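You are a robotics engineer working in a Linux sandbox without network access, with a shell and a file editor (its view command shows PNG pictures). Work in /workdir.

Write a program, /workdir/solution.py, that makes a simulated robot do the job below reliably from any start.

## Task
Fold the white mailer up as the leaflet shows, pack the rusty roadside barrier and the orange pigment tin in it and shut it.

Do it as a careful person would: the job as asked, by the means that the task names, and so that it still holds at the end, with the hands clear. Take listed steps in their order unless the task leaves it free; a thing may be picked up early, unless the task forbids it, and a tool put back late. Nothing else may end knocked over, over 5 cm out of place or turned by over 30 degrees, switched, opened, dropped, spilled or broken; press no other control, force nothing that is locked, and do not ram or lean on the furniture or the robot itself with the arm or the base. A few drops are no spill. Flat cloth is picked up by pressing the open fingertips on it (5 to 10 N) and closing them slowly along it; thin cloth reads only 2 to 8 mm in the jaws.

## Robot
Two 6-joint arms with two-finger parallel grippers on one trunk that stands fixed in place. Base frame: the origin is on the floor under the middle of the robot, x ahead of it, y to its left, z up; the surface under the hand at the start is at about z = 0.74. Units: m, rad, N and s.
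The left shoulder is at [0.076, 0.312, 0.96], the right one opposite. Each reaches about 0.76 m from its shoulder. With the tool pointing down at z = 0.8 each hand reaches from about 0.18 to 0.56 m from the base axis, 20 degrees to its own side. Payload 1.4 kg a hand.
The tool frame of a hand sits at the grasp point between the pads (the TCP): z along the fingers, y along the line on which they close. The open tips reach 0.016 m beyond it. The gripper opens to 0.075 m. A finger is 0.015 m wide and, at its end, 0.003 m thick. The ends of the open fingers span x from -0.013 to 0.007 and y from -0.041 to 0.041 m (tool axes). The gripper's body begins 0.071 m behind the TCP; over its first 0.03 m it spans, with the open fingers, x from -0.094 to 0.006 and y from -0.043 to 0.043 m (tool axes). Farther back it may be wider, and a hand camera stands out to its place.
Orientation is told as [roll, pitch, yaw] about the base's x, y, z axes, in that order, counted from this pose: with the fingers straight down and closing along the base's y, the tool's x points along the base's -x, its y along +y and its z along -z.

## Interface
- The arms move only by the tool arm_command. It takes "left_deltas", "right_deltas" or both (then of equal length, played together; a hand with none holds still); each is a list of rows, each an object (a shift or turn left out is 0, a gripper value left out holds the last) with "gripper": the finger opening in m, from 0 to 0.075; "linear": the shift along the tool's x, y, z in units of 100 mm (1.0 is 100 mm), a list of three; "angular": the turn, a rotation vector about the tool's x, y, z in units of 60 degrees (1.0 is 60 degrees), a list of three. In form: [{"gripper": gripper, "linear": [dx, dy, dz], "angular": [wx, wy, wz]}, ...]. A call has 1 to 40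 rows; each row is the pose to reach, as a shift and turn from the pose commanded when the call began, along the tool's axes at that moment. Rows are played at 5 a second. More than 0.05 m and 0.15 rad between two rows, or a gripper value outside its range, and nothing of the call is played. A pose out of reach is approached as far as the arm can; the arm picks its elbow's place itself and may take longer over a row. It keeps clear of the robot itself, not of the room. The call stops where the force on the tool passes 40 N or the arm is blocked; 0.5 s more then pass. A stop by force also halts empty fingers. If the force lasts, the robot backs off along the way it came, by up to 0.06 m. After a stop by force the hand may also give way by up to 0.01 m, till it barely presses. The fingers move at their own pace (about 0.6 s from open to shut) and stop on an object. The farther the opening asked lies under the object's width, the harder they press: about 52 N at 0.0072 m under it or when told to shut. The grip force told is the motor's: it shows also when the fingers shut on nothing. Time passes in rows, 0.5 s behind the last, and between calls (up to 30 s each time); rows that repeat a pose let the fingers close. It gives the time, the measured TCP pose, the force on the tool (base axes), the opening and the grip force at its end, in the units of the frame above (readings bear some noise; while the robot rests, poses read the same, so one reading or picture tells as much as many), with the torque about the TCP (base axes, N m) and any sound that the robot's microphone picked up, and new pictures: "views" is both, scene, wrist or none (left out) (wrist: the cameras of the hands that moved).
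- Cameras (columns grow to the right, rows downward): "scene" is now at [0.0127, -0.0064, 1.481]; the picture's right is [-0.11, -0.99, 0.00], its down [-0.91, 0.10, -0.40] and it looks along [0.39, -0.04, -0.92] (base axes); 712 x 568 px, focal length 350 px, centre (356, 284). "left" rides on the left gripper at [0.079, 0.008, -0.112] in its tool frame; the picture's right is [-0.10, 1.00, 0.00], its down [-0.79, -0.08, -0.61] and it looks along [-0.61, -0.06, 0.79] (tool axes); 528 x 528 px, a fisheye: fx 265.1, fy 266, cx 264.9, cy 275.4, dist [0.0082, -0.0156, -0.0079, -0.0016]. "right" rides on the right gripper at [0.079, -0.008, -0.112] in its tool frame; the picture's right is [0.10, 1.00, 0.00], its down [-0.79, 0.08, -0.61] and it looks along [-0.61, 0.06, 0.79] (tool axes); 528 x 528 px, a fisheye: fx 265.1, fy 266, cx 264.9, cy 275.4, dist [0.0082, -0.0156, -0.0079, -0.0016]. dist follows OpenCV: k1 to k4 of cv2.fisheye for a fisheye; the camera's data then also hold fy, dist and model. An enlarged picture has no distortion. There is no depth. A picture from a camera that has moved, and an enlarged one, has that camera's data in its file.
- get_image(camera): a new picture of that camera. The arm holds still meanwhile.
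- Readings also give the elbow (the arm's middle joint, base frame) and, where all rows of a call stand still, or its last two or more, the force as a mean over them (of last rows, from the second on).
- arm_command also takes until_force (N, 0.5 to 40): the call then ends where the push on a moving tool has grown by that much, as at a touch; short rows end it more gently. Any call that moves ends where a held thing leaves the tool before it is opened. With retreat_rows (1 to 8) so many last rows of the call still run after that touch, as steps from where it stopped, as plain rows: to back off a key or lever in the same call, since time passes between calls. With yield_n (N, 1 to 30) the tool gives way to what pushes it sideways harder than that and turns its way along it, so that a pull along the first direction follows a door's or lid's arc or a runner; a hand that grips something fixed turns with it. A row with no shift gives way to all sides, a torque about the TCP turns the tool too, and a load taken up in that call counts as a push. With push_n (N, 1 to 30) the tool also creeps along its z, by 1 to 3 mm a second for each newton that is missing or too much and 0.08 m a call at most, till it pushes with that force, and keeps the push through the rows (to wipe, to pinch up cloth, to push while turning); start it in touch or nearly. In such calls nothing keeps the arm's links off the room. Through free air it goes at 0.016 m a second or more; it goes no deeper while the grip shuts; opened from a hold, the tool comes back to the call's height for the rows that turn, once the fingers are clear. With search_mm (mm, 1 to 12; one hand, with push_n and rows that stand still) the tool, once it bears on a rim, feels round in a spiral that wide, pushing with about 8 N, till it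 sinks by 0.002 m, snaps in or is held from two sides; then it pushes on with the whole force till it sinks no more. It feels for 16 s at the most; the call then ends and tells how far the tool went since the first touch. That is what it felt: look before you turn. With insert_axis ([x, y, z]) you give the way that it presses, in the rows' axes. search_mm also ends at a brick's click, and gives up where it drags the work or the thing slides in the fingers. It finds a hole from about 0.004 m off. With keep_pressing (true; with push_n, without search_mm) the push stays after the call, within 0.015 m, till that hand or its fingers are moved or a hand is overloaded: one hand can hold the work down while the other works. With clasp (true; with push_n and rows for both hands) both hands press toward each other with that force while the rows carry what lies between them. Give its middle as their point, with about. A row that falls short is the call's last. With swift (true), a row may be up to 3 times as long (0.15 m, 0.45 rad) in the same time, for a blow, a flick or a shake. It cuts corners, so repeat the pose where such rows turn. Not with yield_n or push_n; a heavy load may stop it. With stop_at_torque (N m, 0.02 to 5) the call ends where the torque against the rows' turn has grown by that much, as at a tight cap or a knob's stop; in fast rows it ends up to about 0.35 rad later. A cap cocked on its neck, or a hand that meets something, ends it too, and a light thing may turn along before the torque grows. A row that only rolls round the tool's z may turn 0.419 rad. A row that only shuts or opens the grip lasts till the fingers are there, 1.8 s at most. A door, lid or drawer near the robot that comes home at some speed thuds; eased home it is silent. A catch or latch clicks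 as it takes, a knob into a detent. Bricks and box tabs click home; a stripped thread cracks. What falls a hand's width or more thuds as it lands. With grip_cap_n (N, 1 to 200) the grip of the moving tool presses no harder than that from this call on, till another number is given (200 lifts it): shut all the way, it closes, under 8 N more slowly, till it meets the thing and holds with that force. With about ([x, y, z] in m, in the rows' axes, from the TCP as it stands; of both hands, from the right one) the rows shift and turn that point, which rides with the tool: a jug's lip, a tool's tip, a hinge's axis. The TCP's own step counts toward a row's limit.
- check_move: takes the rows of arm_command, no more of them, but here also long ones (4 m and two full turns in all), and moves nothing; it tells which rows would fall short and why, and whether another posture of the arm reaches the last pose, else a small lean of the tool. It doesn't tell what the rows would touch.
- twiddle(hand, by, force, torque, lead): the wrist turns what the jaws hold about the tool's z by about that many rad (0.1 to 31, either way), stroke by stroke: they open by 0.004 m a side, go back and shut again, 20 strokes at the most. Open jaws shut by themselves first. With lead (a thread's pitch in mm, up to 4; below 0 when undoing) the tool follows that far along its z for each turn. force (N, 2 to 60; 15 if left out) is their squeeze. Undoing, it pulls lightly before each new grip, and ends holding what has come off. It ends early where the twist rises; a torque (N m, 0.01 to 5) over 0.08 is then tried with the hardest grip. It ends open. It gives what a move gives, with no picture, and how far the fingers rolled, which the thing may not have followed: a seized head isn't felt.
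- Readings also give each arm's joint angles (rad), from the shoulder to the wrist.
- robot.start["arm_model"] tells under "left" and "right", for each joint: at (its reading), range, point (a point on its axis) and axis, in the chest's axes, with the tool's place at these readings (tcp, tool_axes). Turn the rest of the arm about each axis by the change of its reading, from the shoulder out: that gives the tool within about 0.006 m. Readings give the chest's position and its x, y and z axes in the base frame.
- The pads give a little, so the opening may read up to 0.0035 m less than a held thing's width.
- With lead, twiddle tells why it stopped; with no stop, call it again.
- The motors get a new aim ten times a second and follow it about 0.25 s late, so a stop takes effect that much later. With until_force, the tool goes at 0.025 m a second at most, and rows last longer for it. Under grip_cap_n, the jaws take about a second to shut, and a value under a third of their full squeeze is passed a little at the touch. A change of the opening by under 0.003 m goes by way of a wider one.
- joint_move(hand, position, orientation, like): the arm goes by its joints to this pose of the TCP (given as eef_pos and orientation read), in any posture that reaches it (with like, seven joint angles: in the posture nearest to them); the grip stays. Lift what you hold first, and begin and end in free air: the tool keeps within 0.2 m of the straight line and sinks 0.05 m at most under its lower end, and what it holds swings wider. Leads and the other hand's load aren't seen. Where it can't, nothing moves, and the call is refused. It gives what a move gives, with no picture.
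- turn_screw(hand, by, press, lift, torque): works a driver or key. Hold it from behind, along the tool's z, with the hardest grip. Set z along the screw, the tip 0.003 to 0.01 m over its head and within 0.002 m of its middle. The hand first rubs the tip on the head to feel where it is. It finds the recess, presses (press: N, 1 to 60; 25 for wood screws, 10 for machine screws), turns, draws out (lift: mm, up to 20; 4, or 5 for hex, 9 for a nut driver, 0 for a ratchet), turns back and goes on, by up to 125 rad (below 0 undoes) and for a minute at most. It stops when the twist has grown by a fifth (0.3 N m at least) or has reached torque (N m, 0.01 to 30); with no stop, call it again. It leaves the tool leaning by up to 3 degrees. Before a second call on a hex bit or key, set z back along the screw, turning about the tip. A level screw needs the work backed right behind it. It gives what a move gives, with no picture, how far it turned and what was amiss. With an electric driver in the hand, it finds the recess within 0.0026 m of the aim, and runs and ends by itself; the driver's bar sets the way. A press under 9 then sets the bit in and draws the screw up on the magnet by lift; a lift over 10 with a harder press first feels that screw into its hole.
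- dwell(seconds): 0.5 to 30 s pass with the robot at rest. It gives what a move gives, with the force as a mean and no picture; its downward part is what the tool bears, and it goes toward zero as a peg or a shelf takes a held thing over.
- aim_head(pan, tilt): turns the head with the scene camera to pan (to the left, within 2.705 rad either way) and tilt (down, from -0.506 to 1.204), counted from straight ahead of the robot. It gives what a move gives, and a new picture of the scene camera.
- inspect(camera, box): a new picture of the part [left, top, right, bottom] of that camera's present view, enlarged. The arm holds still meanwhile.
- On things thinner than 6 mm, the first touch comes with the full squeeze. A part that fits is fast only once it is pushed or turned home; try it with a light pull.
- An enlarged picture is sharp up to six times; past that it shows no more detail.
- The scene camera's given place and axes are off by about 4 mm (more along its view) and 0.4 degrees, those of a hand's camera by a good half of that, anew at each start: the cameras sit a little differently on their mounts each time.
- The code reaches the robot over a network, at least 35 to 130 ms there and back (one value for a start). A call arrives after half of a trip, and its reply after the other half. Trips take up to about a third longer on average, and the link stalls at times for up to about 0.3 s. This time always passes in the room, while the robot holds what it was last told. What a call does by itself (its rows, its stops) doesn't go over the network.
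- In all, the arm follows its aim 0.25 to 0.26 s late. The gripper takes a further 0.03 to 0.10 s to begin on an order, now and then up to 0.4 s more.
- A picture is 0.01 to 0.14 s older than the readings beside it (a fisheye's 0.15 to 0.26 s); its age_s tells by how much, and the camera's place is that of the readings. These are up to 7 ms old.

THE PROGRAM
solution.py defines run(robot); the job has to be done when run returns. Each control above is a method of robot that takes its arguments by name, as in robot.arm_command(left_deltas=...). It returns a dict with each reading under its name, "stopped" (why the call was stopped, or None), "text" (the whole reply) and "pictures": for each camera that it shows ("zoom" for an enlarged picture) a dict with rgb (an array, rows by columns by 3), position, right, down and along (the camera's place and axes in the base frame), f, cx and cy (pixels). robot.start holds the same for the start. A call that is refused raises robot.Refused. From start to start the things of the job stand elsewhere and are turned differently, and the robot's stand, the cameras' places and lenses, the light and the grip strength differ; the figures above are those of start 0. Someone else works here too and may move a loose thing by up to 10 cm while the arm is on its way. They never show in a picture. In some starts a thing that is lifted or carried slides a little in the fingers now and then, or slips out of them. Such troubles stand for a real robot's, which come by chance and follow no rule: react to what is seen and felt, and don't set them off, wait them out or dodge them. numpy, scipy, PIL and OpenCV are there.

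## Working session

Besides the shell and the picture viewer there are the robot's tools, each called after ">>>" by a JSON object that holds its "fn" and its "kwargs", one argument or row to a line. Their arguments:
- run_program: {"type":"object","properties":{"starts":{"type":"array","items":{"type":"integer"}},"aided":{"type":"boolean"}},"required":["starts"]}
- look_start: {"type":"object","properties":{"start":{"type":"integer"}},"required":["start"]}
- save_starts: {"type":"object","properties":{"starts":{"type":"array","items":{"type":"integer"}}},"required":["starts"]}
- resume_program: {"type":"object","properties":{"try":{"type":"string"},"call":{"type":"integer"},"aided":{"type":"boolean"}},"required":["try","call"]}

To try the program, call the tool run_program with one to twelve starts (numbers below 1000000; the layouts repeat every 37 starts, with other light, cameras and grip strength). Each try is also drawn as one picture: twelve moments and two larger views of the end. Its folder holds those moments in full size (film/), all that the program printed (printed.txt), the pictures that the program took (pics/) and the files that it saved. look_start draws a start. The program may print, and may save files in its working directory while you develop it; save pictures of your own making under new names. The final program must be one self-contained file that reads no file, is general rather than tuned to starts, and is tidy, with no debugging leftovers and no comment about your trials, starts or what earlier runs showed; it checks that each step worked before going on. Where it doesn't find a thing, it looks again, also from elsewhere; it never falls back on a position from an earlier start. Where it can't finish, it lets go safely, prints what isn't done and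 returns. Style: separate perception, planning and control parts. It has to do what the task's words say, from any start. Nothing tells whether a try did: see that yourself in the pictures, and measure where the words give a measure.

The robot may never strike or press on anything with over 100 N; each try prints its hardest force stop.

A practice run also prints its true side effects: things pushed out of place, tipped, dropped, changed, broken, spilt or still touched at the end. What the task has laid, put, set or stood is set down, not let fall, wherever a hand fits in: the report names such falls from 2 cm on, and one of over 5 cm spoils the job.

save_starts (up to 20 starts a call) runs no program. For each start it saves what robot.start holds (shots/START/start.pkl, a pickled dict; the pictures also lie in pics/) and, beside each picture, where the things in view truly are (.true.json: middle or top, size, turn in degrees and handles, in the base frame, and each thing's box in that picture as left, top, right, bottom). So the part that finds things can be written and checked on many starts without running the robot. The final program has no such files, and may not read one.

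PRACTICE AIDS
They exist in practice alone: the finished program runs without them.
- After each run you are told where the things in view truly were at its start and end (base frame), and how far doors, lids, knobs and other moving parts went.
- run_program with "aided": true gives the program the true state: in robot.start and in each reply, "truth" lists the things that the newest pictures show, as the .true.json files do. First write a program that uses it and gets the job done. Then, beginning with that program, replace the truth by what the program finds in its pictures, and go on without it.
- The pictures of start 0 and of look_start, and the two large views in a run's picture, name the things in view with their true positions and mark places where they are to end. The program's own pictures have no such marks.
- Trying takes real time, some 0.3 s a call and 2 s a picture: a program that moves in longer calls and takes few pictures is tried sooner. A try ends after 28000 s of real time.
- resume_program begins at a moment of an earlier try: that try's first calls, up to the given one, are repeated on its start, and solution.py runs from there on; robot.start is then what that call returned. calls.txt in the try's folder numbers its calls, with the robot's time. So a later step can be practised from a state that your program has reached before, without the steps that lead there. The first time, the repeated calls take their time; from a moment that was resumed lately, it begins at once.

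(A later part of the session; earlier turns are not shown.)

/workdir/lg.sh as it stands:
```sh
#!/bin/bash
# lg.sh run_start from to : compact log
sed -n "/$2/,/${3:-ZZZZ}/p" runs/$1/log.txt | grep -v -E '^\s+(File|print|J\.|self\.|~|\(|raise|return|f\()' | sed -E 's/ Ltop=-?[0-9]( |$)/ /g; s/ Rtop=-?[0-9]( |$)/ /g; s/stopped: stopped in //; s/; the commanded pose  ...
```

```bash
cd /workdir; cat dev/core.py dev/model.py dev/ctrl.py dev/eyes.py
```

```text
import contextlib
import copy

import numpy as np
import cv2
from scipy.optimize import least_squares
from scipy.spatial.transform import Rotation

DOWN = np.diag([-1.0, 1.0, -1.0])
UP = np.array([0.0, 0.0, 1.0])
HANDS = ("left", "right")
MM = 0.001
TABLE = 0.74
OPEN = 75.0
FLIP = (-1, 1)


def unit(v):
    v = np.asarray(v, float)
    return v / np.linalg.norm(v, axis=-1, keepdims=True)


def column(v):
    return np.asarray(v, float)[..., None]


def vector(*parts):
    return np.stack(np.broadcast_arrays(*parts), -1).astype(float)


def sind(degrees):
    return np.sin(np.radians(degrees))


def cosd(degrees):
    return np.cos(np.radians(degrees))


def turned(R, v):
    return np.einsum("...ij,...j->...i", R, v)


def rot(axis, angle):
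    return cv2.Rodrigues(unit(axis) * float(angle))[0]


def rotvec(R):
    return Rotation.from_matrix(R).as_rotvec()


def from_rpy(rpy):
    return Rotation.from_euler("xyz", rpy).as_matrix() @ DOWN


def to_rpy(R):
    return Rotation.from_matrix(R @ DOWN).as_euler("xyz")


def tool_frame(z, y):
    z = unit(z)
    y = unit(y - z * np.sum(y * z, -1, keepdims=True))
    return np.stack(np.broadcast_arrays(np.cross(y, z), y, z), -1)


class Kinematics:
    """One arm in closed form. Its angles are swing, shoulder, elbow, wrist pitch, wrist yaw and roll."""

    UPPER, FORE, FORE_BEND, WRIST = 0.264, np.hypot(0.245, 0.06), np.arctan2(0.06, 0.245), 0.074
    SHOULDER = np.array([0.02, 0.96])
    TCP = np.array([0.044, 0.0, 0.1663])
    LOW = np.radians([-145, -88, 2, -88, -88, -118])
    HIGH = np.radians([145, 118, 175, 88, 88, 118])
    STIFFNESS = np.array([80.0, 80.0, 80.0, 10.0, 10.0, 10.0])
    FLEX = np.array([0.0, 0.0, 0.0, 0.012, 0.012, 0.012])
    TRIM = np.array([0.015, 0.015, 0.015, 0.07, 0.05, 0.03])
    FRICTION = np.radians([0.08, 0.42, 0.33, 0.18, 0.2, 0.22])

    def __init__(self, hand):
        self.side = 1 if hand == "left" else -1
        self.base = np.array([0.06, 0.3 * self.side, 0.0])
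        self.offsets, self.displaced = np.zeros(6), np.zeros(3)

    def from_reading(self, angles):
        swing, shoulder, _, elbow, pitch, yaw, roll = angles
        return np.array([-self.side * swing, shoulder, elbow, pitch, self.side * (yaw - np.pi / 2), -self.side * roll])

    def forward(self, q):
        """The TCP, the tool's axes, and a point and the axis of each joint."""
        q = np.asarray(q, float)[..., None]
        swing, shoulder, elbow, pitch, yaw, roll = (q[..., i, :] for i in range(6))
        ahead = np.cos(swing) * [1, 0, 0] + np.sin(swing) * [0, 1, 0]
        across = ahead[..., [1, 0, 2]] * [-1, 1, 0]

        def dipped(angle):
            return ahead * np.cos(angle) - UP * np.sin(angle)
        fore = shoulder + elbow - np.pi / 2
        link, back = dipped(fore + pitch), dipped(fore + pitch - np.pi / 2)
        points = [self.base + 0 * ahead, self.base + ahead * self.SHOULDER[0] + UP * self.SHOULDER[1]]
        points.append(points[-1] + self.UPPER * dipped(shoulder - np.pi / 2))
        points.append(points[-1] + self.FORE * dipped(fore - self.FORE_BEND))
        points += [points[-1] + self.WRIST * link] * 2
        z, aside = link * np.cos(yaw) + across * np.sin(yaw), across * np.cos(yaw) - link * np.sin(yaw)
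        R = np.stack([aside * np.sin(roll) - back * np.cos(roll), aside * np.cos(roll) + back * np.sin(roll), z], -1)
        axes = [UP + 0 * ahead, across, across, across, back, z]
        return points[-1] + R @ self.TCP, R, np.stack(points, -2), np.stack(axes, -2)

    def inverse(self, p, R):
        """The angles for a pose, and how far (rad) they keep from the limits; below 0 it is out of reach."""
        wrist = p - R @ self.TCP - self.base
        swing = np.arctan2(wrist[..., 1], wrist[..., 0])
        ahead = np.stack([np.cos(swing), np.sin(swing), 0 * swing], -1)
        z = R[..., 2]
        yaw = np.arcsin(np.clip(np.sum(z * np.cross(UP, ahead), -1), -1, 1))
        dip = (np.arctan2(-z[..., 2], np.sum(z * ahead, -1)) + np.pi / 2) % (2 * np.pi) - np.pi / 2
        back = ahead * np.sin(dip)[..., None] + UP * np.cos(dip)[..., None]
        roll = np.arctan2(-np.sum(np.cross(z, back) * R[..., 0], -1), -np.sum(back * R[..., 0], -1))
        out = np.hypot(wrist[..., 0], wrist[..., 1]) - self.WRIST * np.cos(dip) - self.SHOULDER[0]
        rise = wrist[..., 2] + self.WRIST * np.sin(dip) - self.SHOULDER[1]
        span = np.hypot(out, rise)
        bend = np.arccos(np.clip((span ** 2 - self.UPPER ** 2 - self.FORE ** 2) / (2 * self.UPPER * self.FORE), -1, 1))
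        shoulder = np.arctan2(out, rise) - np.arctan2(self.FORE * np.sin(bend), self.UPPER + self.FORE * np.cos(bend))
        elbow = bend + self.FORE_BEND
        q = np.stack([swing, shoulder, elbow, dip - (shoulder + elbow - np.pi / 2), yaw, roll], -1)
        margin = np.minimum(self.margin(q), self.margin(q - self.offsets))
        return q, np.minimum(margin, (self.UPPER + self.FORE - 0.004 - span) * 6)

    def margin(self, q):
        return np.minimum(q - self.LOW, self.HIGH - q).min(-1)

    def torques(self, q, point, force, moment=(0, 0, 0)):
        """What a force at a point of the tool (tool axes, from the TCP) and a moment do to each joint."""
        p, R, points, axes = self.forward(q)
        levers = np.cross(axes, (p + turned(R, point))[..., None, :] - points)
        return turned(levers, np.asarray(force, float)) + turned(axes, np.asarray(moment, float))

    def excess(self, q, torque):
        """How many times farther these torques would leave the tool behind its aim than the robot puts up with."""
        p, _, points, axes = self.forward(q)
        turns = column(torque / self.STIFFNESS) * axes
        shift = np.sum(np.cross(turns, p[..., None, :] - points), -2)
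        return np.maximum(np.linalg.norm(turns.sum(-2), axis=-1) / 0.36, np.linalg.norm(shift, axis=-1) / 0.118)

    def load(self, q, point, force, moment):
        """The torques for a push, eased where it is too much, and by what factor."""
        torque = self.torques(q, point, force, moment)
        easing = np.maximum(1.0, self.excess(q, torque))
        return torque / column(easing), easing

    def sag(self, q):
        return self.FLEX * self.torques(q, np.array([-0.044, 0.0, -0.096]), -8.8 * UP)

    def asked(self, q, torque=0.0):
        """The angles to ask for, so that the soft joints come to rest at q under this load."""
        return q - self.offsets - self.sag(q - self.offsets) + torque * (1 / self.STIFFNESS + self.FLEX)

CARD = 0.003


def arc(centre, radius, start, end, count=6):
    a = np.radians(np.linspace(start, end, count))
    return list(zip(centre[0] + radius * np.cos(a), centre[1] + radius * np.sin(a)))


def mirrored(half):
    """The whole of a line that is given on its +X side."""
    return half + [(-x, y) for x, y in half[::-1]]


class Panel:
    """A stiff piece of the blank: its crease and its cut edges, in millimetres on the flat blank."""

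    def __init__(self, name, parent, pivot, outward, cuts, outline=None):
        self.name, self.parent = name, parent
        self.pivot = np.r_[pivot, 0.0] / 1000
        self.outward = np.r_[outward, 0.0]
        self.axis = np.cross(self.outward, UP)
        self.along = np.abs(self.axis) * (-1 if outward[0] and pivot[1] > 0 else 1)
        self.outline = np.array(outline or cuts[0], float) / 1000
        self.cuts = [np.array(c, float) / 1000 for c in cuts]
        self.corner = self.outline.min(0)
        size = np.ceil((self.outline.max(0) - self.corner) * 2000).astype(int) + 1
        self.mask = np.zeros(size[::-1], np.uint8)
        cv2.fillPoly(self.mask, [np.round((self.outline - self.corner) * 2000).astype(np.int32)], 1)

    def holds(self, xy):
        i = np.round((xy - self.corner) * 2000).astype(int)
        inside = ((i >= 0) & (i < self.mask.shape[::-1])).all(-1)
        inside[inside] = self.mask[i[inside][:, 1], i[inside][:, 0]] > 0
        return inside


def blank_panels():
    """X runs along the front wall, Y toward the lid, from the middle of the floor."""
    front_edge = mirrored([(94.8, -126.9)] + arc((0, -126.9), 10.8, 0, 75, 4))
    panels = [
        Panel("floor", None, (0, 61.5), (0, -1), [], mirrored([(98.3, -61.5), (98.3, 61.5)])),
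        Panel("front", "floor", (0, -61.5), (0, -1), [front_edge], front_edge + [(-94.8, -61.5), (94.8, -61.5)]),
        Panel("back", "floor", (0, 61.5), (0, 1), [], mirrored([(94.8, 61.5), (94.8, 126.5)])),
        Panel("lid", "back", (0, 126.5), (0, 1), [], mirrored([(87.5, 126.5), (87.5, 246.5)])),
        Panel("flap", "lid", (0, 246.5), (0, 1), [mirrored([(83.1, 248.5)] + arc((61.1, 285), 22, 0, 90))]),
    ]
    for side, s in (("left", -1), ("right", 1)):
        def line(points, t=1):
            return [(s * x, t * y) for x, y in points]

        def both(points):
            return line(points) + line(points[::-1], -1)
        for end, t in (("front", -1), ("back", 1)):
            ear = line([(97, 65), (149.5, 65), (153.5, 69), (153.5, 109), (128.5, 122.8), (97, 124.8)], t)
            panels.append(Panel(f"{side} {end} ear", end, (s * 94.8, t * 94.5), (s, 0), [ear],
                                line([(94.8, 65)], t) + ear + line([(94.8, 125)], t)))
        inner = both([(170.1, 59), (234.7, 56.3)])
        rim = line([(171, 59), (234.7, 56.3), (234.7, 45)])
        wing = line([(89, 129.5), (104, 134.4), (120, 146.3), (133, 162), (144, 181), (144, 221.2), (89, 241)])
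        panels += [
            Panel(side + " wall", "floor", (s * 98.3, 0), (s, 0),
                  [line([(99, 63.3), (163.3, 63.3)], t) for t in (1, -1)], both([(98.3, 63.3), (163.3, 63.3)])),
            Panel(side + " top", side + " wall", (s * 163.3, 0), (s, 0), [], both([(163.3, 59), (170.1, 59)])),
            Panel(side + " inner", side + " top", (s * 170.1, 0), (s, 0),
                  [rim, both([(234.7, 19)]), [(x, -y) for x, y in rim]], inner),
            Panel(side + " wing", "lid", (s * 87.5, 185), (s, 0), [wing],
                  line([(87.5, 129)]) + wing + line([(87.5, 242)])),
        ]
    return panels


PANELS = blank_panels()
INDEX = {p.name: i for i, p in enumerate(PANELS)}


def ancestry():
    table = np.eye(len(PANELS), dtype=bool)
    for i, p in enumerate(PANELS[1:], 1):
        table[i] |= table[INDEX[p.parent]]
    return table


CARRIED_BY = ancestry()


class Mailer:
    """Where the mailer lies and how far each crease is folded; frames take the flat blank to each panel's place.

    The floor's own angle tells how far the weight of the lid has tipped the whole mailer over its back crease.
    """

    def __init__(self, origin, R, angles=None):
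        self.origin, self.R = np.array(origin, float), np.array(R, float)
        self.angles = np.zeros(len(PANELS)) if angles is None else np.array(angles, float)
        self.yaw = np.degrees(np.arctan2(self.R[1, 0], self.R[0, 0]))
        self.frames = []
        for p, angle in zip(PANELS, self.angles):
            R, t = self.frames[INDEX[p.parent]] if p.parent else (self.R, self.origin + self.R[:, 2] * CARD / 2)
            fold = rot(p.axis, angle)
            self.frames.append((R @ fold, t + R @ (p.pivot - fold @ p.pivot)))

    def __getitem__(self, name):
        return float(np.degrees(self.angles[INDEX[name]]))

    def folded(self, changes):
        angles = self.angles.copy()
        for name, degrees in changes.items():
            angles[INDEX[name]] = np.radians(degrees)
        return Mailer(self.origin, self.R, angles)

    @property
    def pose(self):
        return np.r_[self.origin[:2], self.yaw]

    @property
    def ajar(self):
        """How many degrees the lid is short of shut."""
        return 180 - self["back"] - self["lid"]

    @property
    def tipped(self):
        return self["floor"] > 8

    @property
    def upright(self):
        return self.folded({"floor": 0})

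    def lid_at(self, ajar, flap):
        return self.folded({"lid": 180 - self["back"] - ajar, "flap": flap})

    def latched(self, side):
        return self[side + " wall"] > 80 and self[side + " top"] > 70

    def locked(self):
        """The creases that a side holds fast once it is rolled in, with their angles."""
        angles = {}
        for side in filter(self.latched, HANDS):
            angles.update({name: 90 for name in INDEX if name.startswith(side) and "wing" not in name}, front=86, back=87)
        return angles

    def encloses(self, points, margin=0.0):
        """Whether these points lie over the floor, by so many millimetres, with walls round them."""
        x, y, _ = np.moveaxis(np.abs((points - self.origin) @ self.R) / MM, -1, 0)
        return (x < 90 - margin) & (y < 60 - margin) & all(map(self.latched, HANDS))

    def laid(self, x, y, yaw):
        return Mailer([x, y, TABLE], rot(UP, np.radians(yaw)), np.r_[0, self.angles[1:]])

    def toward(self, other, share):
        turn = cv2.Rodrigues(rotvec(other.R @ self.R.T) * share)[0]
        return Mailer(self.origin + share * (other.origin - self.origin), turn @ self.R,
                      self.angles + share * (other.angles - self.angles))

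    def at(self, x, y, z=0.0):
        """The point so many millimetres from the floor's middle, in the mailer's axes."""
        return self.origin + self.way(x, y, z) * MM

    def way(self, x, y, z=0.0):
        return vector(x, y, z) @ self.R.T

    def axes(self, name):
        """A panel's directions: along its crease (with X, or Y, or down once it stands), away from it, and inside."""
        panel, R = PANELS[INDEX[name]], self.frames[INDEX[name]][0]
        return R @ panel.along, R @ panel.outward, R[:, 2]

    def on(self, name, along, out, inside=0.0):
        """The point so many millimetres from the middle of a panel's crease, in the panel's directions."""
        R, t = self.frames[INDEX[name]]
        return t + R @ PANELS[INDEX[name]].pivot + vector(along, out, inside) @ np.array(self.axes(name)) * MM


def sprung_back(folded):
    """The angle at which a crease comes to rest after it was folded so far."""
    return max(0.0, 0.6 * (folded - 16))


def crease_moment(name, rest, angle):
    """What it takes (N m) to hold a crease that rested at one angle at another."""
    panel = PANELS[INDEX[name]]
    length = np.ptp(panel.outline @ panel.axis[:2])
    rest = max(rest, 0.0)
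    return (1.3 if "wall" in name else 0.7) * length * np.clip((angle - rest) / (rest / 1.5 + 16), 0, 1)


def rim_of(mailer):
    """Points round all the panels."""
    rims = [np.linspace(p.outline, np.roll(p.outline, 1, 0), 4 if len(p.outline) < 8 else 1, endpoint=False)
            for p in PANELS]
    return np.vstack([rim.reshape(-1, 2) @ R[:, :2].T + t for rim, (R, t) in zip(rims, mailer.frames)])


class Arm:
    """What is known of one arm: its errors, its last command and the true angles that this aims at."""

    def __init__(self, hand, reading):
        self.hand, self.kin = hand, Kinematics(hand)
        self.trim, self.drag, self.torque, self.shift = np.zeros(6), np.zeros(6), np.zeros(6), np.zeros(3)
< truncated lines 353-360 >
...array(reading[self.hand + "_force"])

    def correct(self, offsets, displaced):
        """Takes on new figures for the joints' offsets and for how far the whole arm stands from where it reads."""
        kin, change = self.kin, displaced - self.kin.displaced
        self.pose, self.aim = ((p + change, R) for p, R in (self.pose, self.aim))
        self.target, kin.base = self.target + offsets - kin.offsets, kin.base + change
        kin.offsets, kin.displaced = offsets, displaced

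    def angles(self):
        return self.measured + self.kin.offsets + self.kin.sag(self.measured) - self.kin.FLEX * self.torque

    def place(self, tip=(0, 0, 0)):
        p, R = self.kin.forward(self.angles())[:2]
        return p + self.shift + R @ tip * MM

    def lag(self):
        """How far the hand is from where it was to go."""
        return np.linalg.norm(self.kin.forward(self.target)[0] + self.shift - self.place())

    def command(self, q, torque):
        """The pose to ask for, so that the arm comes to rest at q under this load."""
        self.drag = np.clip(self.drag + (q - self.target) / 0.002, -1, 1)
        self.target, self.torque = q, torque
        return self.kin.forward(self.kin.asked(q, torque) + self.kin.FRICTION * self.drag + self.trim)[:2]

    def goal(self, step):
        q = self.kin.inverse(step.p - self.shift, step.R)[0]
        return q, self.kin.load(q, step.tip, step.push, step.moment)[0], step.opening, step.speed


def bridged(rows):
    """The rows after the first, with more between those that lie too far apart to be played."""
    dense = []
    for (p0, R0, _), (p1, R1, opening) in zip(rows[:-1], rows[1:]):
        turn = rotvec(R1 @ R0.T)
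        count = 1 + int(max(np.linalg.norm(p1 - p0) / 0.048, np.linalg.norm(turn) / 0.145))
        dense += [(p0 + share * (p1 - p0), cv2.Rodrigues(share * turn)[0] @ R0, opening)
                  for share in np.arange(1, count + 1) / count]
    return dense


class Hands:
    """Plays steps on the arms."""

    def __init__(self, robot):
        self.robot, self.reply, self.clicks = robot, robot.start, 0
        self.arms = {hand: Arm(hand, robot.start) for hand in HANDS}

    def __getitem__(self, hand):
        return self.arms[hand]

    def play(self, hand, rows, **options):
        """Rows are (position, axes, opening). Tells whether all of them ran."""
        arm = self[hand]
        rows = bridged([(*arm.aim, arm.opening)] + rows)
        for first in range(0, len(rows), 40):
            part, (p0, R0) = rows[first:first + 40], arm.aim
            options[hand + "_deltas"] = [{"gripper": float(opening * MM), "linear": (R0.T @ (p - p0) * 10).tolist(),
                                          "angular": (rotvec(R0.T @ R) * 3 / np.pi).tolist()} for p, R, opening in part]
            self.reply = self.robot.arm_command(**options)
            self.clicks += self.reply["text"].count("click")
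            for each in self.arms.values():
                each.read(self.reply)
            *arm.aim, arm.opening = part[-1]
            if self.reply["stopped"] or "out of reach" in self.reply["text"]:
                arm.torque = np.zeros(6)
                arm.aim, arm.target, arm.adrift = arm.pose, arm.angles(), True
                return False
        return True

    def run(self, hand, goals, **options):
        """Goals are (angles, torques, opening, speed)."""
        arm, rows = self[hand], []
        for q, torque, opening, speed in goals:
            ends = np.array([arm.target + arm.torque / arm.kin.STIFFNESS, q + torque / arm.kin.STIFFNESS])
            p, R = arm.kin.forward(np.linspace(*ends, 9))[:2]
            shift = 8 * np.linalg.norm(np.diff(p, axis=0), axis=1).max()
            turn = 8 * np.linalg.norm(rotvec(R[1:] @ R[:-1].transpose(0, 2, 1)), axis=1).max()
            count = max(1, int(np.ceil(max(shift / (0.2 * speed), turn / min(0.1, 2 * speed)))))
            legs = zip(np.linspace(arm.target, q, count + 1)[1:], np.linspace(arm.torque, torque, count + 1)[1:])
            rows += [(*arm.command(*leg), opening) for leg in legs]
        return self.play(hand, rows, **options)

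    def follow(self, hand, steps, **options):
        return self.run(hand, [self[hand].goal(step) for step in steps], **options)

    def insist(self, hand, steps, together=False, **options):
        """Follows steps that may well be stopped on the way, each to its end, and with less force each time."""
        arm = self[hand]
        if together and self.follow(hand, steps, **options):
            return
        first = np.argmin([np.linalg.norm(step.p - arm.place()) for step in steps]) if together else 0
        for step in steps[first:]:
            q, torque, *rest = arm.goal(step)
            any(self.run(hand, [(q, torque * share, *rest)], **options) for share in (1, 0.92, 0.8))

    def steer(self, hand, steps, within=0.016):
        """Follows steps in contact, and adds what one falls short by to the next; gives how many were reached."""
        arm = self[hand]
        for reached, step in enumerate(steps):
            done = self.follow(hand, [step])
            if not done or arm.lag() > within:
                return reached
            arm.trim = np.clip(arm.trim + 0.7 * (arm.target - arm.angles()), -arm.kin.TRIM, arm.kin.TRIM)
        return len(steps)

    def travel(self, hand, way, opening):
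        """Goes through free air by these joint angles."""
        arm = self[hand]
        arm.trim = np.zeros(6)
        done = self.run(hand, [(q, np.zeros(6), opening, 0.16) for q in way + way[-1:]])
        if done and (arm.adrift or np.abs(arm.angles() - arm.target).max() > 0.03):
            arm.aim, arm.adrift = arm.kin.forward(arm.measured + arm.kin.FRICTION * arm.drag)[:2], False
            arm.target = arm.angles()
            done = self.run(hand, [(way[-1], np.zeros(6), opening, 0.16)])
        return done

    def settle(self, hand, within=0.001):
        """Works off what the joints' friction leaves of the last move in free air."""
        arm = self[hand]
        for _ in range(3):
            miss = arm.target - arm.angles()
            if arm.lag() < within:
                break
            off = np.abs(miss) > 0.0012
            arm.trim = arm.trim + 0.8 * np.clip(miss, -0.02, 0.02) * off
            arm.drag = np.where(off, np.clip(arm.drag + 1.2 * np.sign(miss), -1, 1), arm.drag)
            self.play(hand, [(*arm.command(arm.target, arm.torque), arm.opening)])

    def anchor(self, hand, step):
        """Takes a hand that has made contact to be where this step has it."""
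        arm = self[hand]
        arm.shift = arm.shift + step.p + step.R @ step.tip - arm.place(step.tip / MM)

    def squeeze(self, hand, opening, force=200):
        """Moves the fingers alone and gives the width that they come to."""
        self.play(hand, [(*self[hand].aim, opening)] * 2, grip_cap_n=force)
        return self[hand].width

    def dwell(self, seconds):
        self.robot.dwell(seconds=seconds)


ON_TABLE = np.array([0.006, 0.006, 0.0, 0.0, 0.0, 0.04])
LOOSE = np.array([0.015, 0.015, 0.0, 0.0, 0.0, 0.08])
CUT_AT_START = np.zeros(len(PANELS))
CLOSE = (10, 8, 5, 3, 3)


def merit(fit):
    return fit[1].sum() - 0.45 * fit[2].sum()


def camera_pose(kin, q, errors, seat):
    """Where a hand camera is at these read angles.

    The errors are the joints' offsets, the mount's shift and turn, and the shift of the whole arm.
    """
    p, R = kin.forward(q + errors[:6] + kin.sag(q))[:2]
    R_seat = R @ cv2.Rodrigues(errors[9:12])[0]
    return p + errors[12:] - kin.displaced + R @ errors[6:9] + R_seat @ seat[0], R_seat @ seat[1]


class Eyes:
    """Takes pictures and places their cameras by what is known of their errors."""

    def __init__(self, robot, hands):
        self.robot, self.hands = robot, hands
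        self.seats, self.errors, self.head, self.head_error = {}, {}, None, np.zeros(6)
        for hand in HANDS:
            view, (p, R) = View(robot.start["pictures"][hand]), hands[hand].pose
            self.seats[hand], self.errors[hand] = ((view.position - p) @ R, R.T @ view.R), np.zeros(15)

    def mask_arms(self, view):
        mask = np.zeros(view.blocked.shape, np.uint8)
        for arm in self.hands.arms.values():
            balls = arm_balls(arm.kin, arm.angles(), arm.width)
            sight = balls - view.position
            shown = (unit(sight) @ view.R[:, 2] > 0.15) & (np.linalg.norm(sight, axis=1) > RADII + 0.045)
            centres = view.project(balls)
            sizes = view.focal[0] * (RADII + 0.002) / np.maximum(sight @ view.R[:, 2], 0.02)
            if view.dist is not None:
                sizes = view.focal[0] * (RADII + 0.002) / np.linalg.norm(sight, axis=1)
            for centre, size in zip(centres[shown], sizes[shown]):
                cv2.circle(mask, np.round(centre).astype(int).tolist(), int(size), 1, -1)
        dark = cv2.blur(view.rgb.max(2), (5, 5)) < 0.28 * np.percentile(view.rgb.max(2), 90)
        view.blocked = cv2.dilate(mask | dark, np.ones((3, 3))) > 0
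        return view

    def raw(self, hand):
        """A picture of a hand's camera as given, and the arm's read angles that go with it."""
        view, kin = View(self.robot.get_image(camera=hand)["pictures"][hand]), self.hands[hand].kin
        view.position, R = view.position + kin.displaced, view.R @ self.seats[hand][1].T
        return view, kin.inverse(view.position - R @ self.seats[hand][0], R)[0]

    def placed(self, hand, view, q):
        arm = self.hands[hand]
        view.position, view.R = camera_pose(arm.kin, q - arm.kin.FLEX * arm.torque, self.errors[hand], self.seats[hand])
        view.hub = view.position - view.R @ self.seats[hand][1].T @ self.seats[hand][0]
        view.spread = np.array([0.0015, 0.0015, 0.0015, 0.006, 0.006, 0.006])
        return self.mask_arms(view)

    def wrist(self, hand):
        return self.placed(hand, *self.raw(hand))

    def corrected(self, picture):
        view = View(picture)
        view.nudge(self.head_error)
        view.spread = np.array([0.0015, 0.0015, 0.0015, 0.0015, 0.0015, 0.002])
        return self.mask_arms(view)

    def scene(self, pan=None, tilt=None):
        reply = self.robot.get_image(camera="scene") if pan is None else self.robot.aim_head(pan=pan, tilt=tilt)
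        self.head = self.corrected(reply["pictures"]["scene"])
        return self.head

    def close_up(self, points, margin=15):
        """The part of the scene camera's view round these points, enlarged."""
        pixels = self.head.project(points)
        size = np.array(self.head.rgb.shape[1::-1])
        half = min(((np.ptp(pixels, axis=0) + 2 * margin) / size).max(), 1.0) * size / 2
        centre = np.clip((pixels.min(0) + pixels.max(0)) / 2, half, size - half)
        box = np.round(np.r_[centre - half, centre + half]).astype(int).tolist()
        return self.corrected(self.robot.inspect(camera="scene", box=box)["pictures"]["zoom"])

    def learn_mount(self, hand, view, q):
        arm = self.hands[hand]
        error = mount_error(view, *arm.kin.forward(q)[:2], arm.width * MM)
        if error is not None:
            self.errors[hand][6:9] = error
        return error

    def sight(self, hand, view, q, mailer):
        """The read angles and where a hand camera truly is, or None if it doesn't show the mailer well."""
        self.placed(hand, view, q).spread = np.array([0.012, 0.012, 0.01, 0.06, 0.06, 0.06])
        _, agreed, expected = fit_mailer(mailer, [view], np.zeros(6), CUT_AT_START, reaches=(36, 30, 20, 12, 8, 5, 3, 3))
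        return (q, view.position, view.R) if agreed.sum() > max(90, 0.6 * expected.sum()) else None

    def calibrate(self, hand, sights, mount):
        """Finds the errors of an arm and its camera that explain these sights."""
        arm, seat = self.hands[hand], self.seats[hand]
        prior, to_tcp = np.r_[np.zeros(6), mount, np.zeros(6)], -seat[1].T @ seat[0]
        spread = np.r_[[0.015] * 3, [0.08] * 3, 0.0006, 0.0006, 0.002, [0.005] * 3, 0.018, 0.009, 0.006]

        def misses(errors):
            rows = [(errors - prior) / spread]
            for q, position, R in sights:
                p_model, R_model = camera_pose(arm.kin, q, errors, seat)
                rows += [(p_model - position + (R_model - R) @ to_tcp) / 0.0012, rotvec(R_model @ R.T) / 0.006]
            return np.concatenate(rows)
        errors = self.errors[hand] = least_squares(misses, prior, loss="soft_l1", x_scale=0.01).x
        arm.correct(errors[:6].copy(), errors[12:].copy())

    def calibrate_head(self, mailer):
        view = self.close_up(rim_of(mailer))
        position, R = view.position, view.R
        view.spread = np.array([0.004, 0.004, 0.006, 0.007, 0.007, 0.007])
        _, agreed, expected = fit_mailer(mailer, [view], np.zeros(6), CUT_AT_START)
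        if agreed.sum() > 0.5 * expected.sum():
            turn = view.R @ R.T @ cv2.Rodrigues(self.head_error[3:])[0]
            self.head_error = np.r_[self.head_error[:3] + view.position - position, rotvec(turn)]

    def track(self, mailer, views, unsure, pose_spread=ON_TABLE):
        """The mailer as these views show it, and for each panel how many points of its edges agree and should show.

        unsure gives for some creases the angles between which they are searched; a side that fits badly is searched anew.
        """
        locked, cameras = mailer.locked(), [(v.position, v.R, v.hub) for v in views]
        shown = np.array([name not in locked or name.split()[-1] not in ("ear", "inner") for name in INDEX])
        angle_spread = np.where(mailer.angles != 0, 0.06, 0.01)
        angle_spread[[INDEX[name] for name in (*locked, "left top", "right top")]] = 0.012
        angle_spread[INDEX["floor"]] = 0.2 * mailer.tipped
        mailer = mailer.folded({**locked, "floor": mailer["floor"] * mailer.tipped})

        def fit(state, spans, *options):
            for view, camera in zip(views, cameras):
                view.position, view.R, view.hub = camera
            angle_spread[[INDEX[name] for name in spans]] = 0.06
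            return fit_mailer(state, views, pose_spread, angle_spread, *options)
        unsure = {name: span for name, span in unsure.items() if name not in locked}
        loose = CARRIED_BY[:, [INDEX[name] for name in unsure]].any(1)
        rough = fit_mailer(mailer, views, pose_spread, angle_spread / 2, shown & ~loose)[0]
        best = fit(search_creases(rough, views, unsure), unsure, shown, CLOSE)
        for wall, inner in ((side + " wall", side + " inner") for side in HANDS):
            mailer, agreed, expected = best
            side = CARRIED_BY[:, INDEX[wall]]
            if wall not in locked and mailer[wall] > 10 and agreed[side].sum() < 0.7 * expected[side].sum() - 8:
                spans = {wall: (0, 66), inner: (25, 95)}
                best = max(best, fit(search_creases(mailer, views, spans), spans, shown, CLOSE), key=merit)
        return best
```

```bash
cd /workdir; cat dev/dbg.py | head -150; cat dev/t30.py; W=220 ./lg.sh 068_start50 '>> shut' | sed -E 's/ (Lfe|Lbe|Lwall|Ltop|Linner|Rfe|Rbe|Rwall|Rtop|Rinner|front)=-?[0-9]+//g' | tail -50
```

```text
np.set_printoptions(precision=3, suppress=True, linewidth=220)
import builtins, pickle, os, time, sys, traceback, linecache, re
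from PIL import Image
_log=open('log.txt','w')
def print(*a,**k): builtins.print(*a,**k,file=_log,flush=True)
TR={}
def short(n): return n[13:].replace('outer wall','wall').replace('wall top','top').replace('inner wall','inner').replace('lid wing','wing').replace('tuck flap','flap').replace('front wall','front').replace('back wall','back')
def ab(n): return n.replace('left ','L').replace('right ','R').replace('front ear','fe').replace('back ear','be').replace(' ','')
class Spy:
    def __init__(s,robot,n=0): s.r=robot; s.n=n; s.start=robot.start; s.Refused=robot.Refused; s.fresh={}; s.t=0; s.upd(robot.start)
    def upd(s,r):
        s.t=r.get('time',s.t)
        for t in r.get('truth',[]):
            k=short(t['name']) if 'now' in t else t['name']; TR[k]=t['now'] if 'now' in t else t; s.fresh[k]=s.n
    def __getattr__(s,name):
        f=getattr(s.r,name)
        def call(**k):
            assert time.time()-T0<LIMIT,'time up'
            r=f(**k); s.n+=1; s.upd(r); open('texts.txt','a').write(f'#{s.n} {name} '+str({a:(len(b) if isinstance(b,list) else b) for a,b in k.items()})+'\n'+str(r.get('text'))+'\n')
            if r.get('stopped'): print(f'   !! call {s.n} stopped:',r['stopped'])
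            if 'out of reach' in r.get('text',''): print(f'   !! call {s.n}',[l for l in r['text'].split('\n') if 'out of reach' in l][0][45:])
            if 'heard' in r.get('text',''): print(f'   ~~ call {s.n}',r['text'][r['text'].index('heard'):].split('\n')[0])
            return r
        return call
SPY=JJ=None
def truth_line(m=None):
    out=[f"{ab(k)}={TR[k]:.0f}{'' if SPY.fresh[k]==SPY.n else '?'}" for k in INDEX if k in TR and abs(TR[k])>1.5]
    t=TR.get('white mailer')
    if t: out.append(f"@{t['centre'][0]*1000:.0f},{t['centre'][1]*1000:.0f},{t['yaw']:.0f}"+(f" z{t['centre'][2]*1000-741:.0f} tilt{t['tilt']}" if t['tilt'] or t['centre'][2]>0.7425 else ''))
    return ' '.join(out)
def est_line(m): return ' '.join(f"{ab(k)}={m[k]:.0f}" for k in INDEX if abs(m[k])>3.5)+f" @{m.origin[0]*1000:.0f},{m.origin[1]*1000:.0f},{m.yaw:.0f}"
def diff_line(m):
    t=TR.get('white mailer')
    if not t: return ''
    return 'true: '+' '.join(f"{ab(k)}={TR[k]:.0f}" for k in INDEX if k in TR and SPY.fresh[k]>=SPY.n-1 and abs(TR[k]-m[k])>3.5)+' '+truth_line().split('@')[-1]
LAST={}
def changes():
    out=[f"{ab(k)}={TR[k]:.0f}" for k in INDEX if k in TR and abs(TR[k]-LAST.get(k,0))>1.5]
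    LAST.update({k:TR[k] for k in INDEX if k in TR and abs(TR[k]-LAST.get(k,0))>1.5})
    return ' '.join(out)+' @'+truth_line().split('@')[-1]
def overlay(view,m):
    im=view.rgb.copy(); im[view.blocked]=im[view.blocked]*0.6+[0,0,60]
    panel,place,pix,nor=outline_in(view,m.frames)
    if len(pix):
      off,f=find_edges(view,pix,nor,3)
      for p,o,ff in zip(pix,off,f): cv2.circle(im,tuple(np.round(p*16).astype(int).tolist()),16,(0,200,0) if ff and abs(o)<1.5 else (255,0,0),-1,cv2.LINE_AA,4)
    return im
def tell(J,h,tag):
    a=J.hands[h]; m=J.mailer; R=a.kin.forward(a.angles())[1]
    loc=lambda p:np.round((p-m.origin)@m.R*1000).astype(int).tolist()
    e=(a.place()-a.kin.forward(a.target)[0]-a.shift)@m.R*1000
    print(f"  [{SPY.n}] {tag} {h[0].upper()} tip{loc(a.place(TIP))} err{np.round(e).astype(int).tolist()} w={a.width:.1f} F{np.round(a.force@m.R).astype(int).tolist()} |",changes())
def snap(J,h=None,scene=True):
    if h: J.eyes.wrist(h)
    if scene: J.eyes.close_up(rim_of(J.mailer))
def instrument(cls):
    track=Eyes.track
    def track2(s,m,views,*aa):
        pickle.dump((m,[{**v.__dict__,'tones':None} for v in views],aa,{k:TR[k] for k in TR if SPY.fresh[k]>=SPY.n-2}),open(f'look{SPY.n:03}.pkl','wb'))
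        r=m2,ag,ex=track(s,m,views,*aa); ims=[overlay(v,m2) for v in views]; H=max(i.shape[0] for i in ims)
        Image.fromarray(np.hstack([np.pad(i,((0,H-i.shape[0]),(0,0),(0,0))) for i in ims])).save(f'ov{SPY.n:03}.jpg',quality=88)
        print(f"  [{SPY.n}] look {ag.sum():.0f}/{ex.sum():.0f}",est_line(m2),'|',diff_line(m2))
        return r
    Eyes.track=track2
    play=Hands.play
    def play2(s,hand,rows,**o):
        ok=play(s,hand,rows,**o); f=sys._getframe(1); names=[]
        while f and f.f_code.co_name not in Skills.__dict__ and f.f_code.co_name not in ('let_go','withdraw','go'): names.append(f.f_code.co_name); f=f.f_back
        if f and f.f_code.co_name!='go' and 'settle' not in names:
            line=linecache.getline(f.f_code.co_filename,f.f_lineno); k=re.search(r'(?:stroke|prop)\["(\w+)"\]',line)
            tag=f.f_code.co_name+':'+(f'sq{rows[-1][2]:.0f}' if 'squeeze' in names else k[1] if k else '')
            if not tag.endswith((':reach',':hover',':ease')) or not ok or 'take' in tag: tell(JJ,hand,tag)
        return ok
    Hands.play=play2
    fa=cls.find_again
    def fa2(s): print('  !! ASTRAY',(['']*3+traceback.format_exc().strip().split('\n'))[-3].strip()[-30:],repr(sys.exc_info()[1])); ASTRAYS.append(1); assert len(ASTRAYS)<=RECOVER; return fa(s)
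    cls.find_again=fa2
    choose=Planner.choose
    def choose2(s,hand,build,ranges,*a,**k):
        c,v=choose(s,hand,build,ranges,*a,**k)
        s.count=getattr(s,'count',0)+1
        return c,v
    Planner.choose=choose2
    app=cls.set_out
    def app2(s,*plans):
        for plan in plans: print(f"  plan({s.planner.count}) {plan.move.what} {plan.hand[0].upper()} {plan.cost:.1f}",' '.join(f'{k}={x:.0f}' for k,x in plan.values.items())); s.planner.count=0
        return app(s,*plans)
    cls.set_out=app2
def checkpoint(J,name):
    r=J.hands.robot; rep=J.hands.reply; J.hands.robot=J.eyes.robot=None; J.hands.reply={k:v for k,v in rep.items() if k!='pictures'}
    pickle.dump((J,SPY.n,dict(TR)),open(f'cp_{name}.pkl','wb')); J.hands.robot=J.eyes.robot=r
    print(f'== {name} call {SPY.n} t={SPY.t:.0f} real={time.time()-T0:.0f} cpu={time.process_time():.0f}')
T0=time.time()
def begin(robot,cls):
    """new job, or the one of /workdir/resume.txt when resumed"""
    global SPY
    if robot.start.get('time',0)>0.5:
        path=open('/workdir/resume.txt').read().strip(); J,n,tr=pickle.load(open(path,'rb'))
        SPY=Spy(robot,n); TR.update(tr); SPY.fresh={k:0 for k in TR}; J.hands.robot=J.eyes.robot=SPY; J.__class__=cls; J.__dict__.setdefault('unsure',{}); J.__dict__.setdefault('calibrated',True); J.hands.__dict__.setdefault('clicks',0)
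        for h in HANDS:
            J.hands[h].kin.__dict__.setdefault('displaced',np.zeros(3)); J.eyes.errors[h]=np.r_[J.eyes.errors[h],0,0,0][:15]
        return J,path.split('cp_')[-1][:-4]
    SPY=Spy(robot); return cls(SPY),None
def stages(robot,cls,todo,until=None):
    register(); instrument(cls); J,done=begin(robot,cls); globals()['JJ']=J; names=[n for n,_ in todo]
    try:
        for n,f in todo[names.index(done)+1 if done else 0:]:
            print('>>',n); J.persist(lambda:f(J)); checkpoint(J,n)
            if n==until: break
    except Exception: print(traceback.format_exc()[-900:])
def register():
    import types
    m=types.ModuleType('sol'); sys.modules['sol']=m; mine=Mailer.__module__
    for k,v in list(globals().items()):
        if isinstance(v,type) and v.__module__==mine: v.__module__='sol'; setattr(m,k,v)
def cal(J):
    J.calibrate(); print([(h,np.degrees(J.eyes.errors[h][:6]).round(1),(J.eyes.errors[h][12:]*1000).round()) for h in HANDS],(J.eyes.head_error*1000).round())
    J.look()
def sur(J):
    J.survey(); r=J.room; print(np.round([r.near,r.far,r.right,r.left],3),est_line(J.mailer),{k:(b.centre.round(3).tolist(),round(np.degrees(b.yaw))) for k,b in J.room.blocks.items()})
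EACH=False; RECOVER=6; ASTRAYS=[]; LIMIT=4100
import os,sys,glob,json,pickle; os.chdir('/tmp')
src=open('/workdir/solution.py').read().replace("_log=open('log.txt','w')","_log=sys.stdout").replace("import builtins, pickle","import sys, builtins, pickle")
exec(src); register()
def loadpic(path):
    path=path[:-4]; d=json.load(open(path+'.json')); d['rgb']=np.array(Image.open(path+'.png').convert('RGB')); return d
def wristview(J,pic,hand='right',width=60):
    view=View(pic); e=J.eyes; R=view.R@e.seats[hand][1].T; arm=J.hands[hand]
    q=arm.kin.inverse(view.position-R@e.seats[hand][0],R)[0]; arm.measured=q; arm.torque=np.zeros(6); arm.width=width
    return e.placed(hand,view,q)
def draw(view,blocks):
    im=view.rgb.copy(); im[view.blocked]=im[view.blocked]*0.6+[0,0,60]
    for b,c in blocks:
        if b is not None:
            for p in view.project(b.rim()): cv2.circle(im,tuple(np.round(p).astype(int).tolist()),1,c,-1)
    return im
def mont(ims,cols=3,w=440):
    ims=[cv2.resize(i,(w,w*i.shape[0]//i.shape[1]),interpolation=cv2.INTER_AREA) for i in ims]; h=max(i.shape[0] for i in ims)
    out=np.zeros((h*((len(ims)+cols-1)//cols),w*cols,3),np.uint8)
    for k,i in enumerate(ims): out[k//cols*h:k//cols*h+i.shape[0],k%cols*w:k%cols*w+w]=i
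    Image.fromarray(out).save('/workdir/pics/m.png')
[727] tuck:close L tip[2, -17, 137] err[-3, -2, -1] w=60.0 F[-1, 1, 2] | lid=47 flap=82 @414,17,-102
[728] tuck:close L tip[5, -10, 130] err[0, 0, 1] w=60.0 F[-2, -4, 0] | flap=96 @414,17,-102
[729] tuck:close L tip[4, -24, 119] err[-1, -4, -7] w=44.2 F[2, 3, 2] | lid=60 flap=100 @415,17,-102
[730] tuck:close L tip[4, -27, 110] err[-1, -4, -2] w=44.4 F[1, 1, 2] | lid=66 flap=102 @415,17,-102
[731] tuck:close L tip[5, -29, 101] err[-1, -1, 0] w=44.4 F[2, 3, 1] | lid=71 flap=106 @416,17,-102
[732] tuck:close L tip[4, -31, 88] err[-2, 0, -1] w=44.4 F[1, 2, 2] | lid=79 @417,17,-102
[733] tuck:close L tip[7, -33, 86] err[2, 2, 0] w=44.4 F[0, -2, 2] | flap=94 @418,17,-103
[734] tuck:close L tip[8, -34, 84] err[3, 5, 2] w=44.2 F[-2, -4, 1] | lid=84 flap=92 @417,17,-103
[735] tuck:close L tip[9, -36, 82] err[3, 5, 3] w=44.2 F[0, -3, 1] | lid=88 flap=89 @417,17,-103
[736] tuck:leave L tip[3, -28, 145] err[-2, 4, -2] w=58.3 F[-1, -6, -3] | lid=90 @417,17,-103
[737] let_go: R tip[33, 132, 54] err[3, 4, -7] w=74.9 F[0, -4, -1] |  @417,17,-103
[739] look 147/209 back=87 lid=87 flap=90 Lwing=88 Rwing=87 @418,11,-103 | true:  417,17,-103
[739] look 126/202 back=87 lid=63 flap=98 Lwing=88 Rwing=86 @419,12,-103 | true: lid=90 flap=88 417,17,-103
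[739] look 120/263 back=87 lid=-6 flap=77 Lwing=89 Rwing=86 @418,10,-103 | true: lid=90 flap=88 417,17,-103
plan(1) the lid L 0.0 x=0 out=94 lean_x=0 lean_y=-0 roll=-139
[743] look 189/215 back=87 lid=87 flap=90 Lwing=88 Rwing=87 @419,11,-103 | true:  417,17,-103
[745] close:lead L tip[-3, -27, 79] err[-3, 0, -1] w=0.0 F[1, 0, 2] | flap=88 @417,17,-103
[746] close:close L tip[-2, -29, 70] err[-2, 0, -1] w=0.0 F[-1, 1, 3] | lid=95 flap=84 @417,17,-103
[747] close:leave L tip[-3, -27, 137] err[-3, 2, -1] w=0.0 F[-2, -3, -3] |  @417,17,-103
[749] look 105/123 back=87 lid=70 flap=90 Lwing=88 Rwing=86 @418,11,-103 | true:  417,17,-103
[749] look 147/204 back=87 lid=56 flap=40 Lwing=88 Rwing=87 @418,11,-103 | true:  417,17,-103
[749] look 100/148 back=87 lid=-4 flap=66 Lwing=88 Rwing=87 @418,11,-103 | true:  417,17,-103
plan(2) the back wall R 0.2 along=3 lean=50 away=10 flip=1
[752] look 190/317 back=87 lid=55 flap=40 Lwing=88 Rwing=86 @416,11,-103 | true: lid=95 417,17,-103
plan(1) the flap L 0.0 along=0 tilt=22 lean=0 flip=-0
[756] look 152/259 back=87 lid=56 flap=40 Lwing=88 Rwing=85 @419,14,-103 | true: lid=95 Rwing=89 417,17,-103
[758] tuck:close L tip[3, -48, 128] err[-3, 2, -5] w=60.0 F[2, 5, 1] |  @417,17,-103
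[759] tuck:close L tip[4, -36, 97] err[-1, 6, -2] w=60.0 F[1, 5, -1] |  @417,17,-103
[760] tuck:close L tip[5, -10, 92] err[-1, 14, 6] w=60.0 F[0, -2, 0] |  @417,17,-103
[761] tuck:close L tip[1, -37, 86] err[-5, -2, -4] w=43.9 F[0, 3, -1] | lid=97 flap=82 @417,17,-103
[762] tuck:close L tip[4, -30, 87] err[-1, 1, -2] w=43.9 F[-1, -3, 2] |  @417,17,-103
[763] tuck:close L tip[7, -44, 81] err[1, -8, -5] w=43.7 F[0, -5, 2] |  @406,20,-100
[764] tuck:close L tip[3, -55, 73] err[-3, -15, -9] w=43.9 F[0, -6, 1] |  @402,22,-100
[765] tuck:close L tip[-12, -45, 190] err[-1, 3, 0] w=60.0 F[0, 0, -1] | lid=87 flap=89 @424,14,-102
[766] let_go: R tip[40, 130, 55] err[4, 3, -7] w=74.9 F[0, -2, -2] | @423,14,-102
[768] look 159/195 back=87 lid=76 flap=93 Lwing=88 Rwing=85 @425,8,-102 | true: lid=87 423,14,-102
[768] look 148/211 back=87 lid=61 flap=104 Lwing=87 Rwing=85 @425,9,-102 | true: lid=87 flap=89 Rwing=89 423,14,-102
[768] look 117/251 back=87 lid=27 flap=105 Lwing=88 Rwing=85 @424,9,-102 | true: lid=87 flap=89 423,14,-102
plan(1) the lid L 0.0 x=-1 out=88 lean_x=-1 lean_y=0 roll=46
[773] look 191/213 back=87 lid=83 flap=93 Lwing=88 Rwing=85 @424,6,-102 | true: lid=87 423,14,-102
[775] close:lead L tip[-4, -20, 84] err[-3, 2, -1] w=0.0 F[0, 2, 2] |  @423,14,-102
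[776] close:close L tip[-4, -22, 69] err[-3, 2, -2] w=0.0 F[4, 6, 2] | lid=96 flap=82 @423,14,-102
[777] close:leave L tip[-3, -23, 137] err[-2, 1, -1] w=0.0 F[-3, -3, -2] |  @423,14,-102
[779] look 121/141 back=87 lid=70 flap=90 Lwing=88 Rwing=85 @424,8,-102 | true:  423,14,-102
[779] look 121/161 back=87 lid=61 flap=41 Lwing=88 Rwing=86 @424,8,-102 | true:  423,14,-102
[779] look 103/149 back=87 flap=66 Lwing=88 Rwing=87 @424,9,-102 | true:  423,14,-102
== shut call 779 t=1717 real=3752 cpu=218
>> end
{} [([0.445, 0.009, 0.755], 80.0, 0), ([0.392, -0.018, 0.752], -135.0, 0)]
== end call 779 t=1717 real=3752 cpu=218
```

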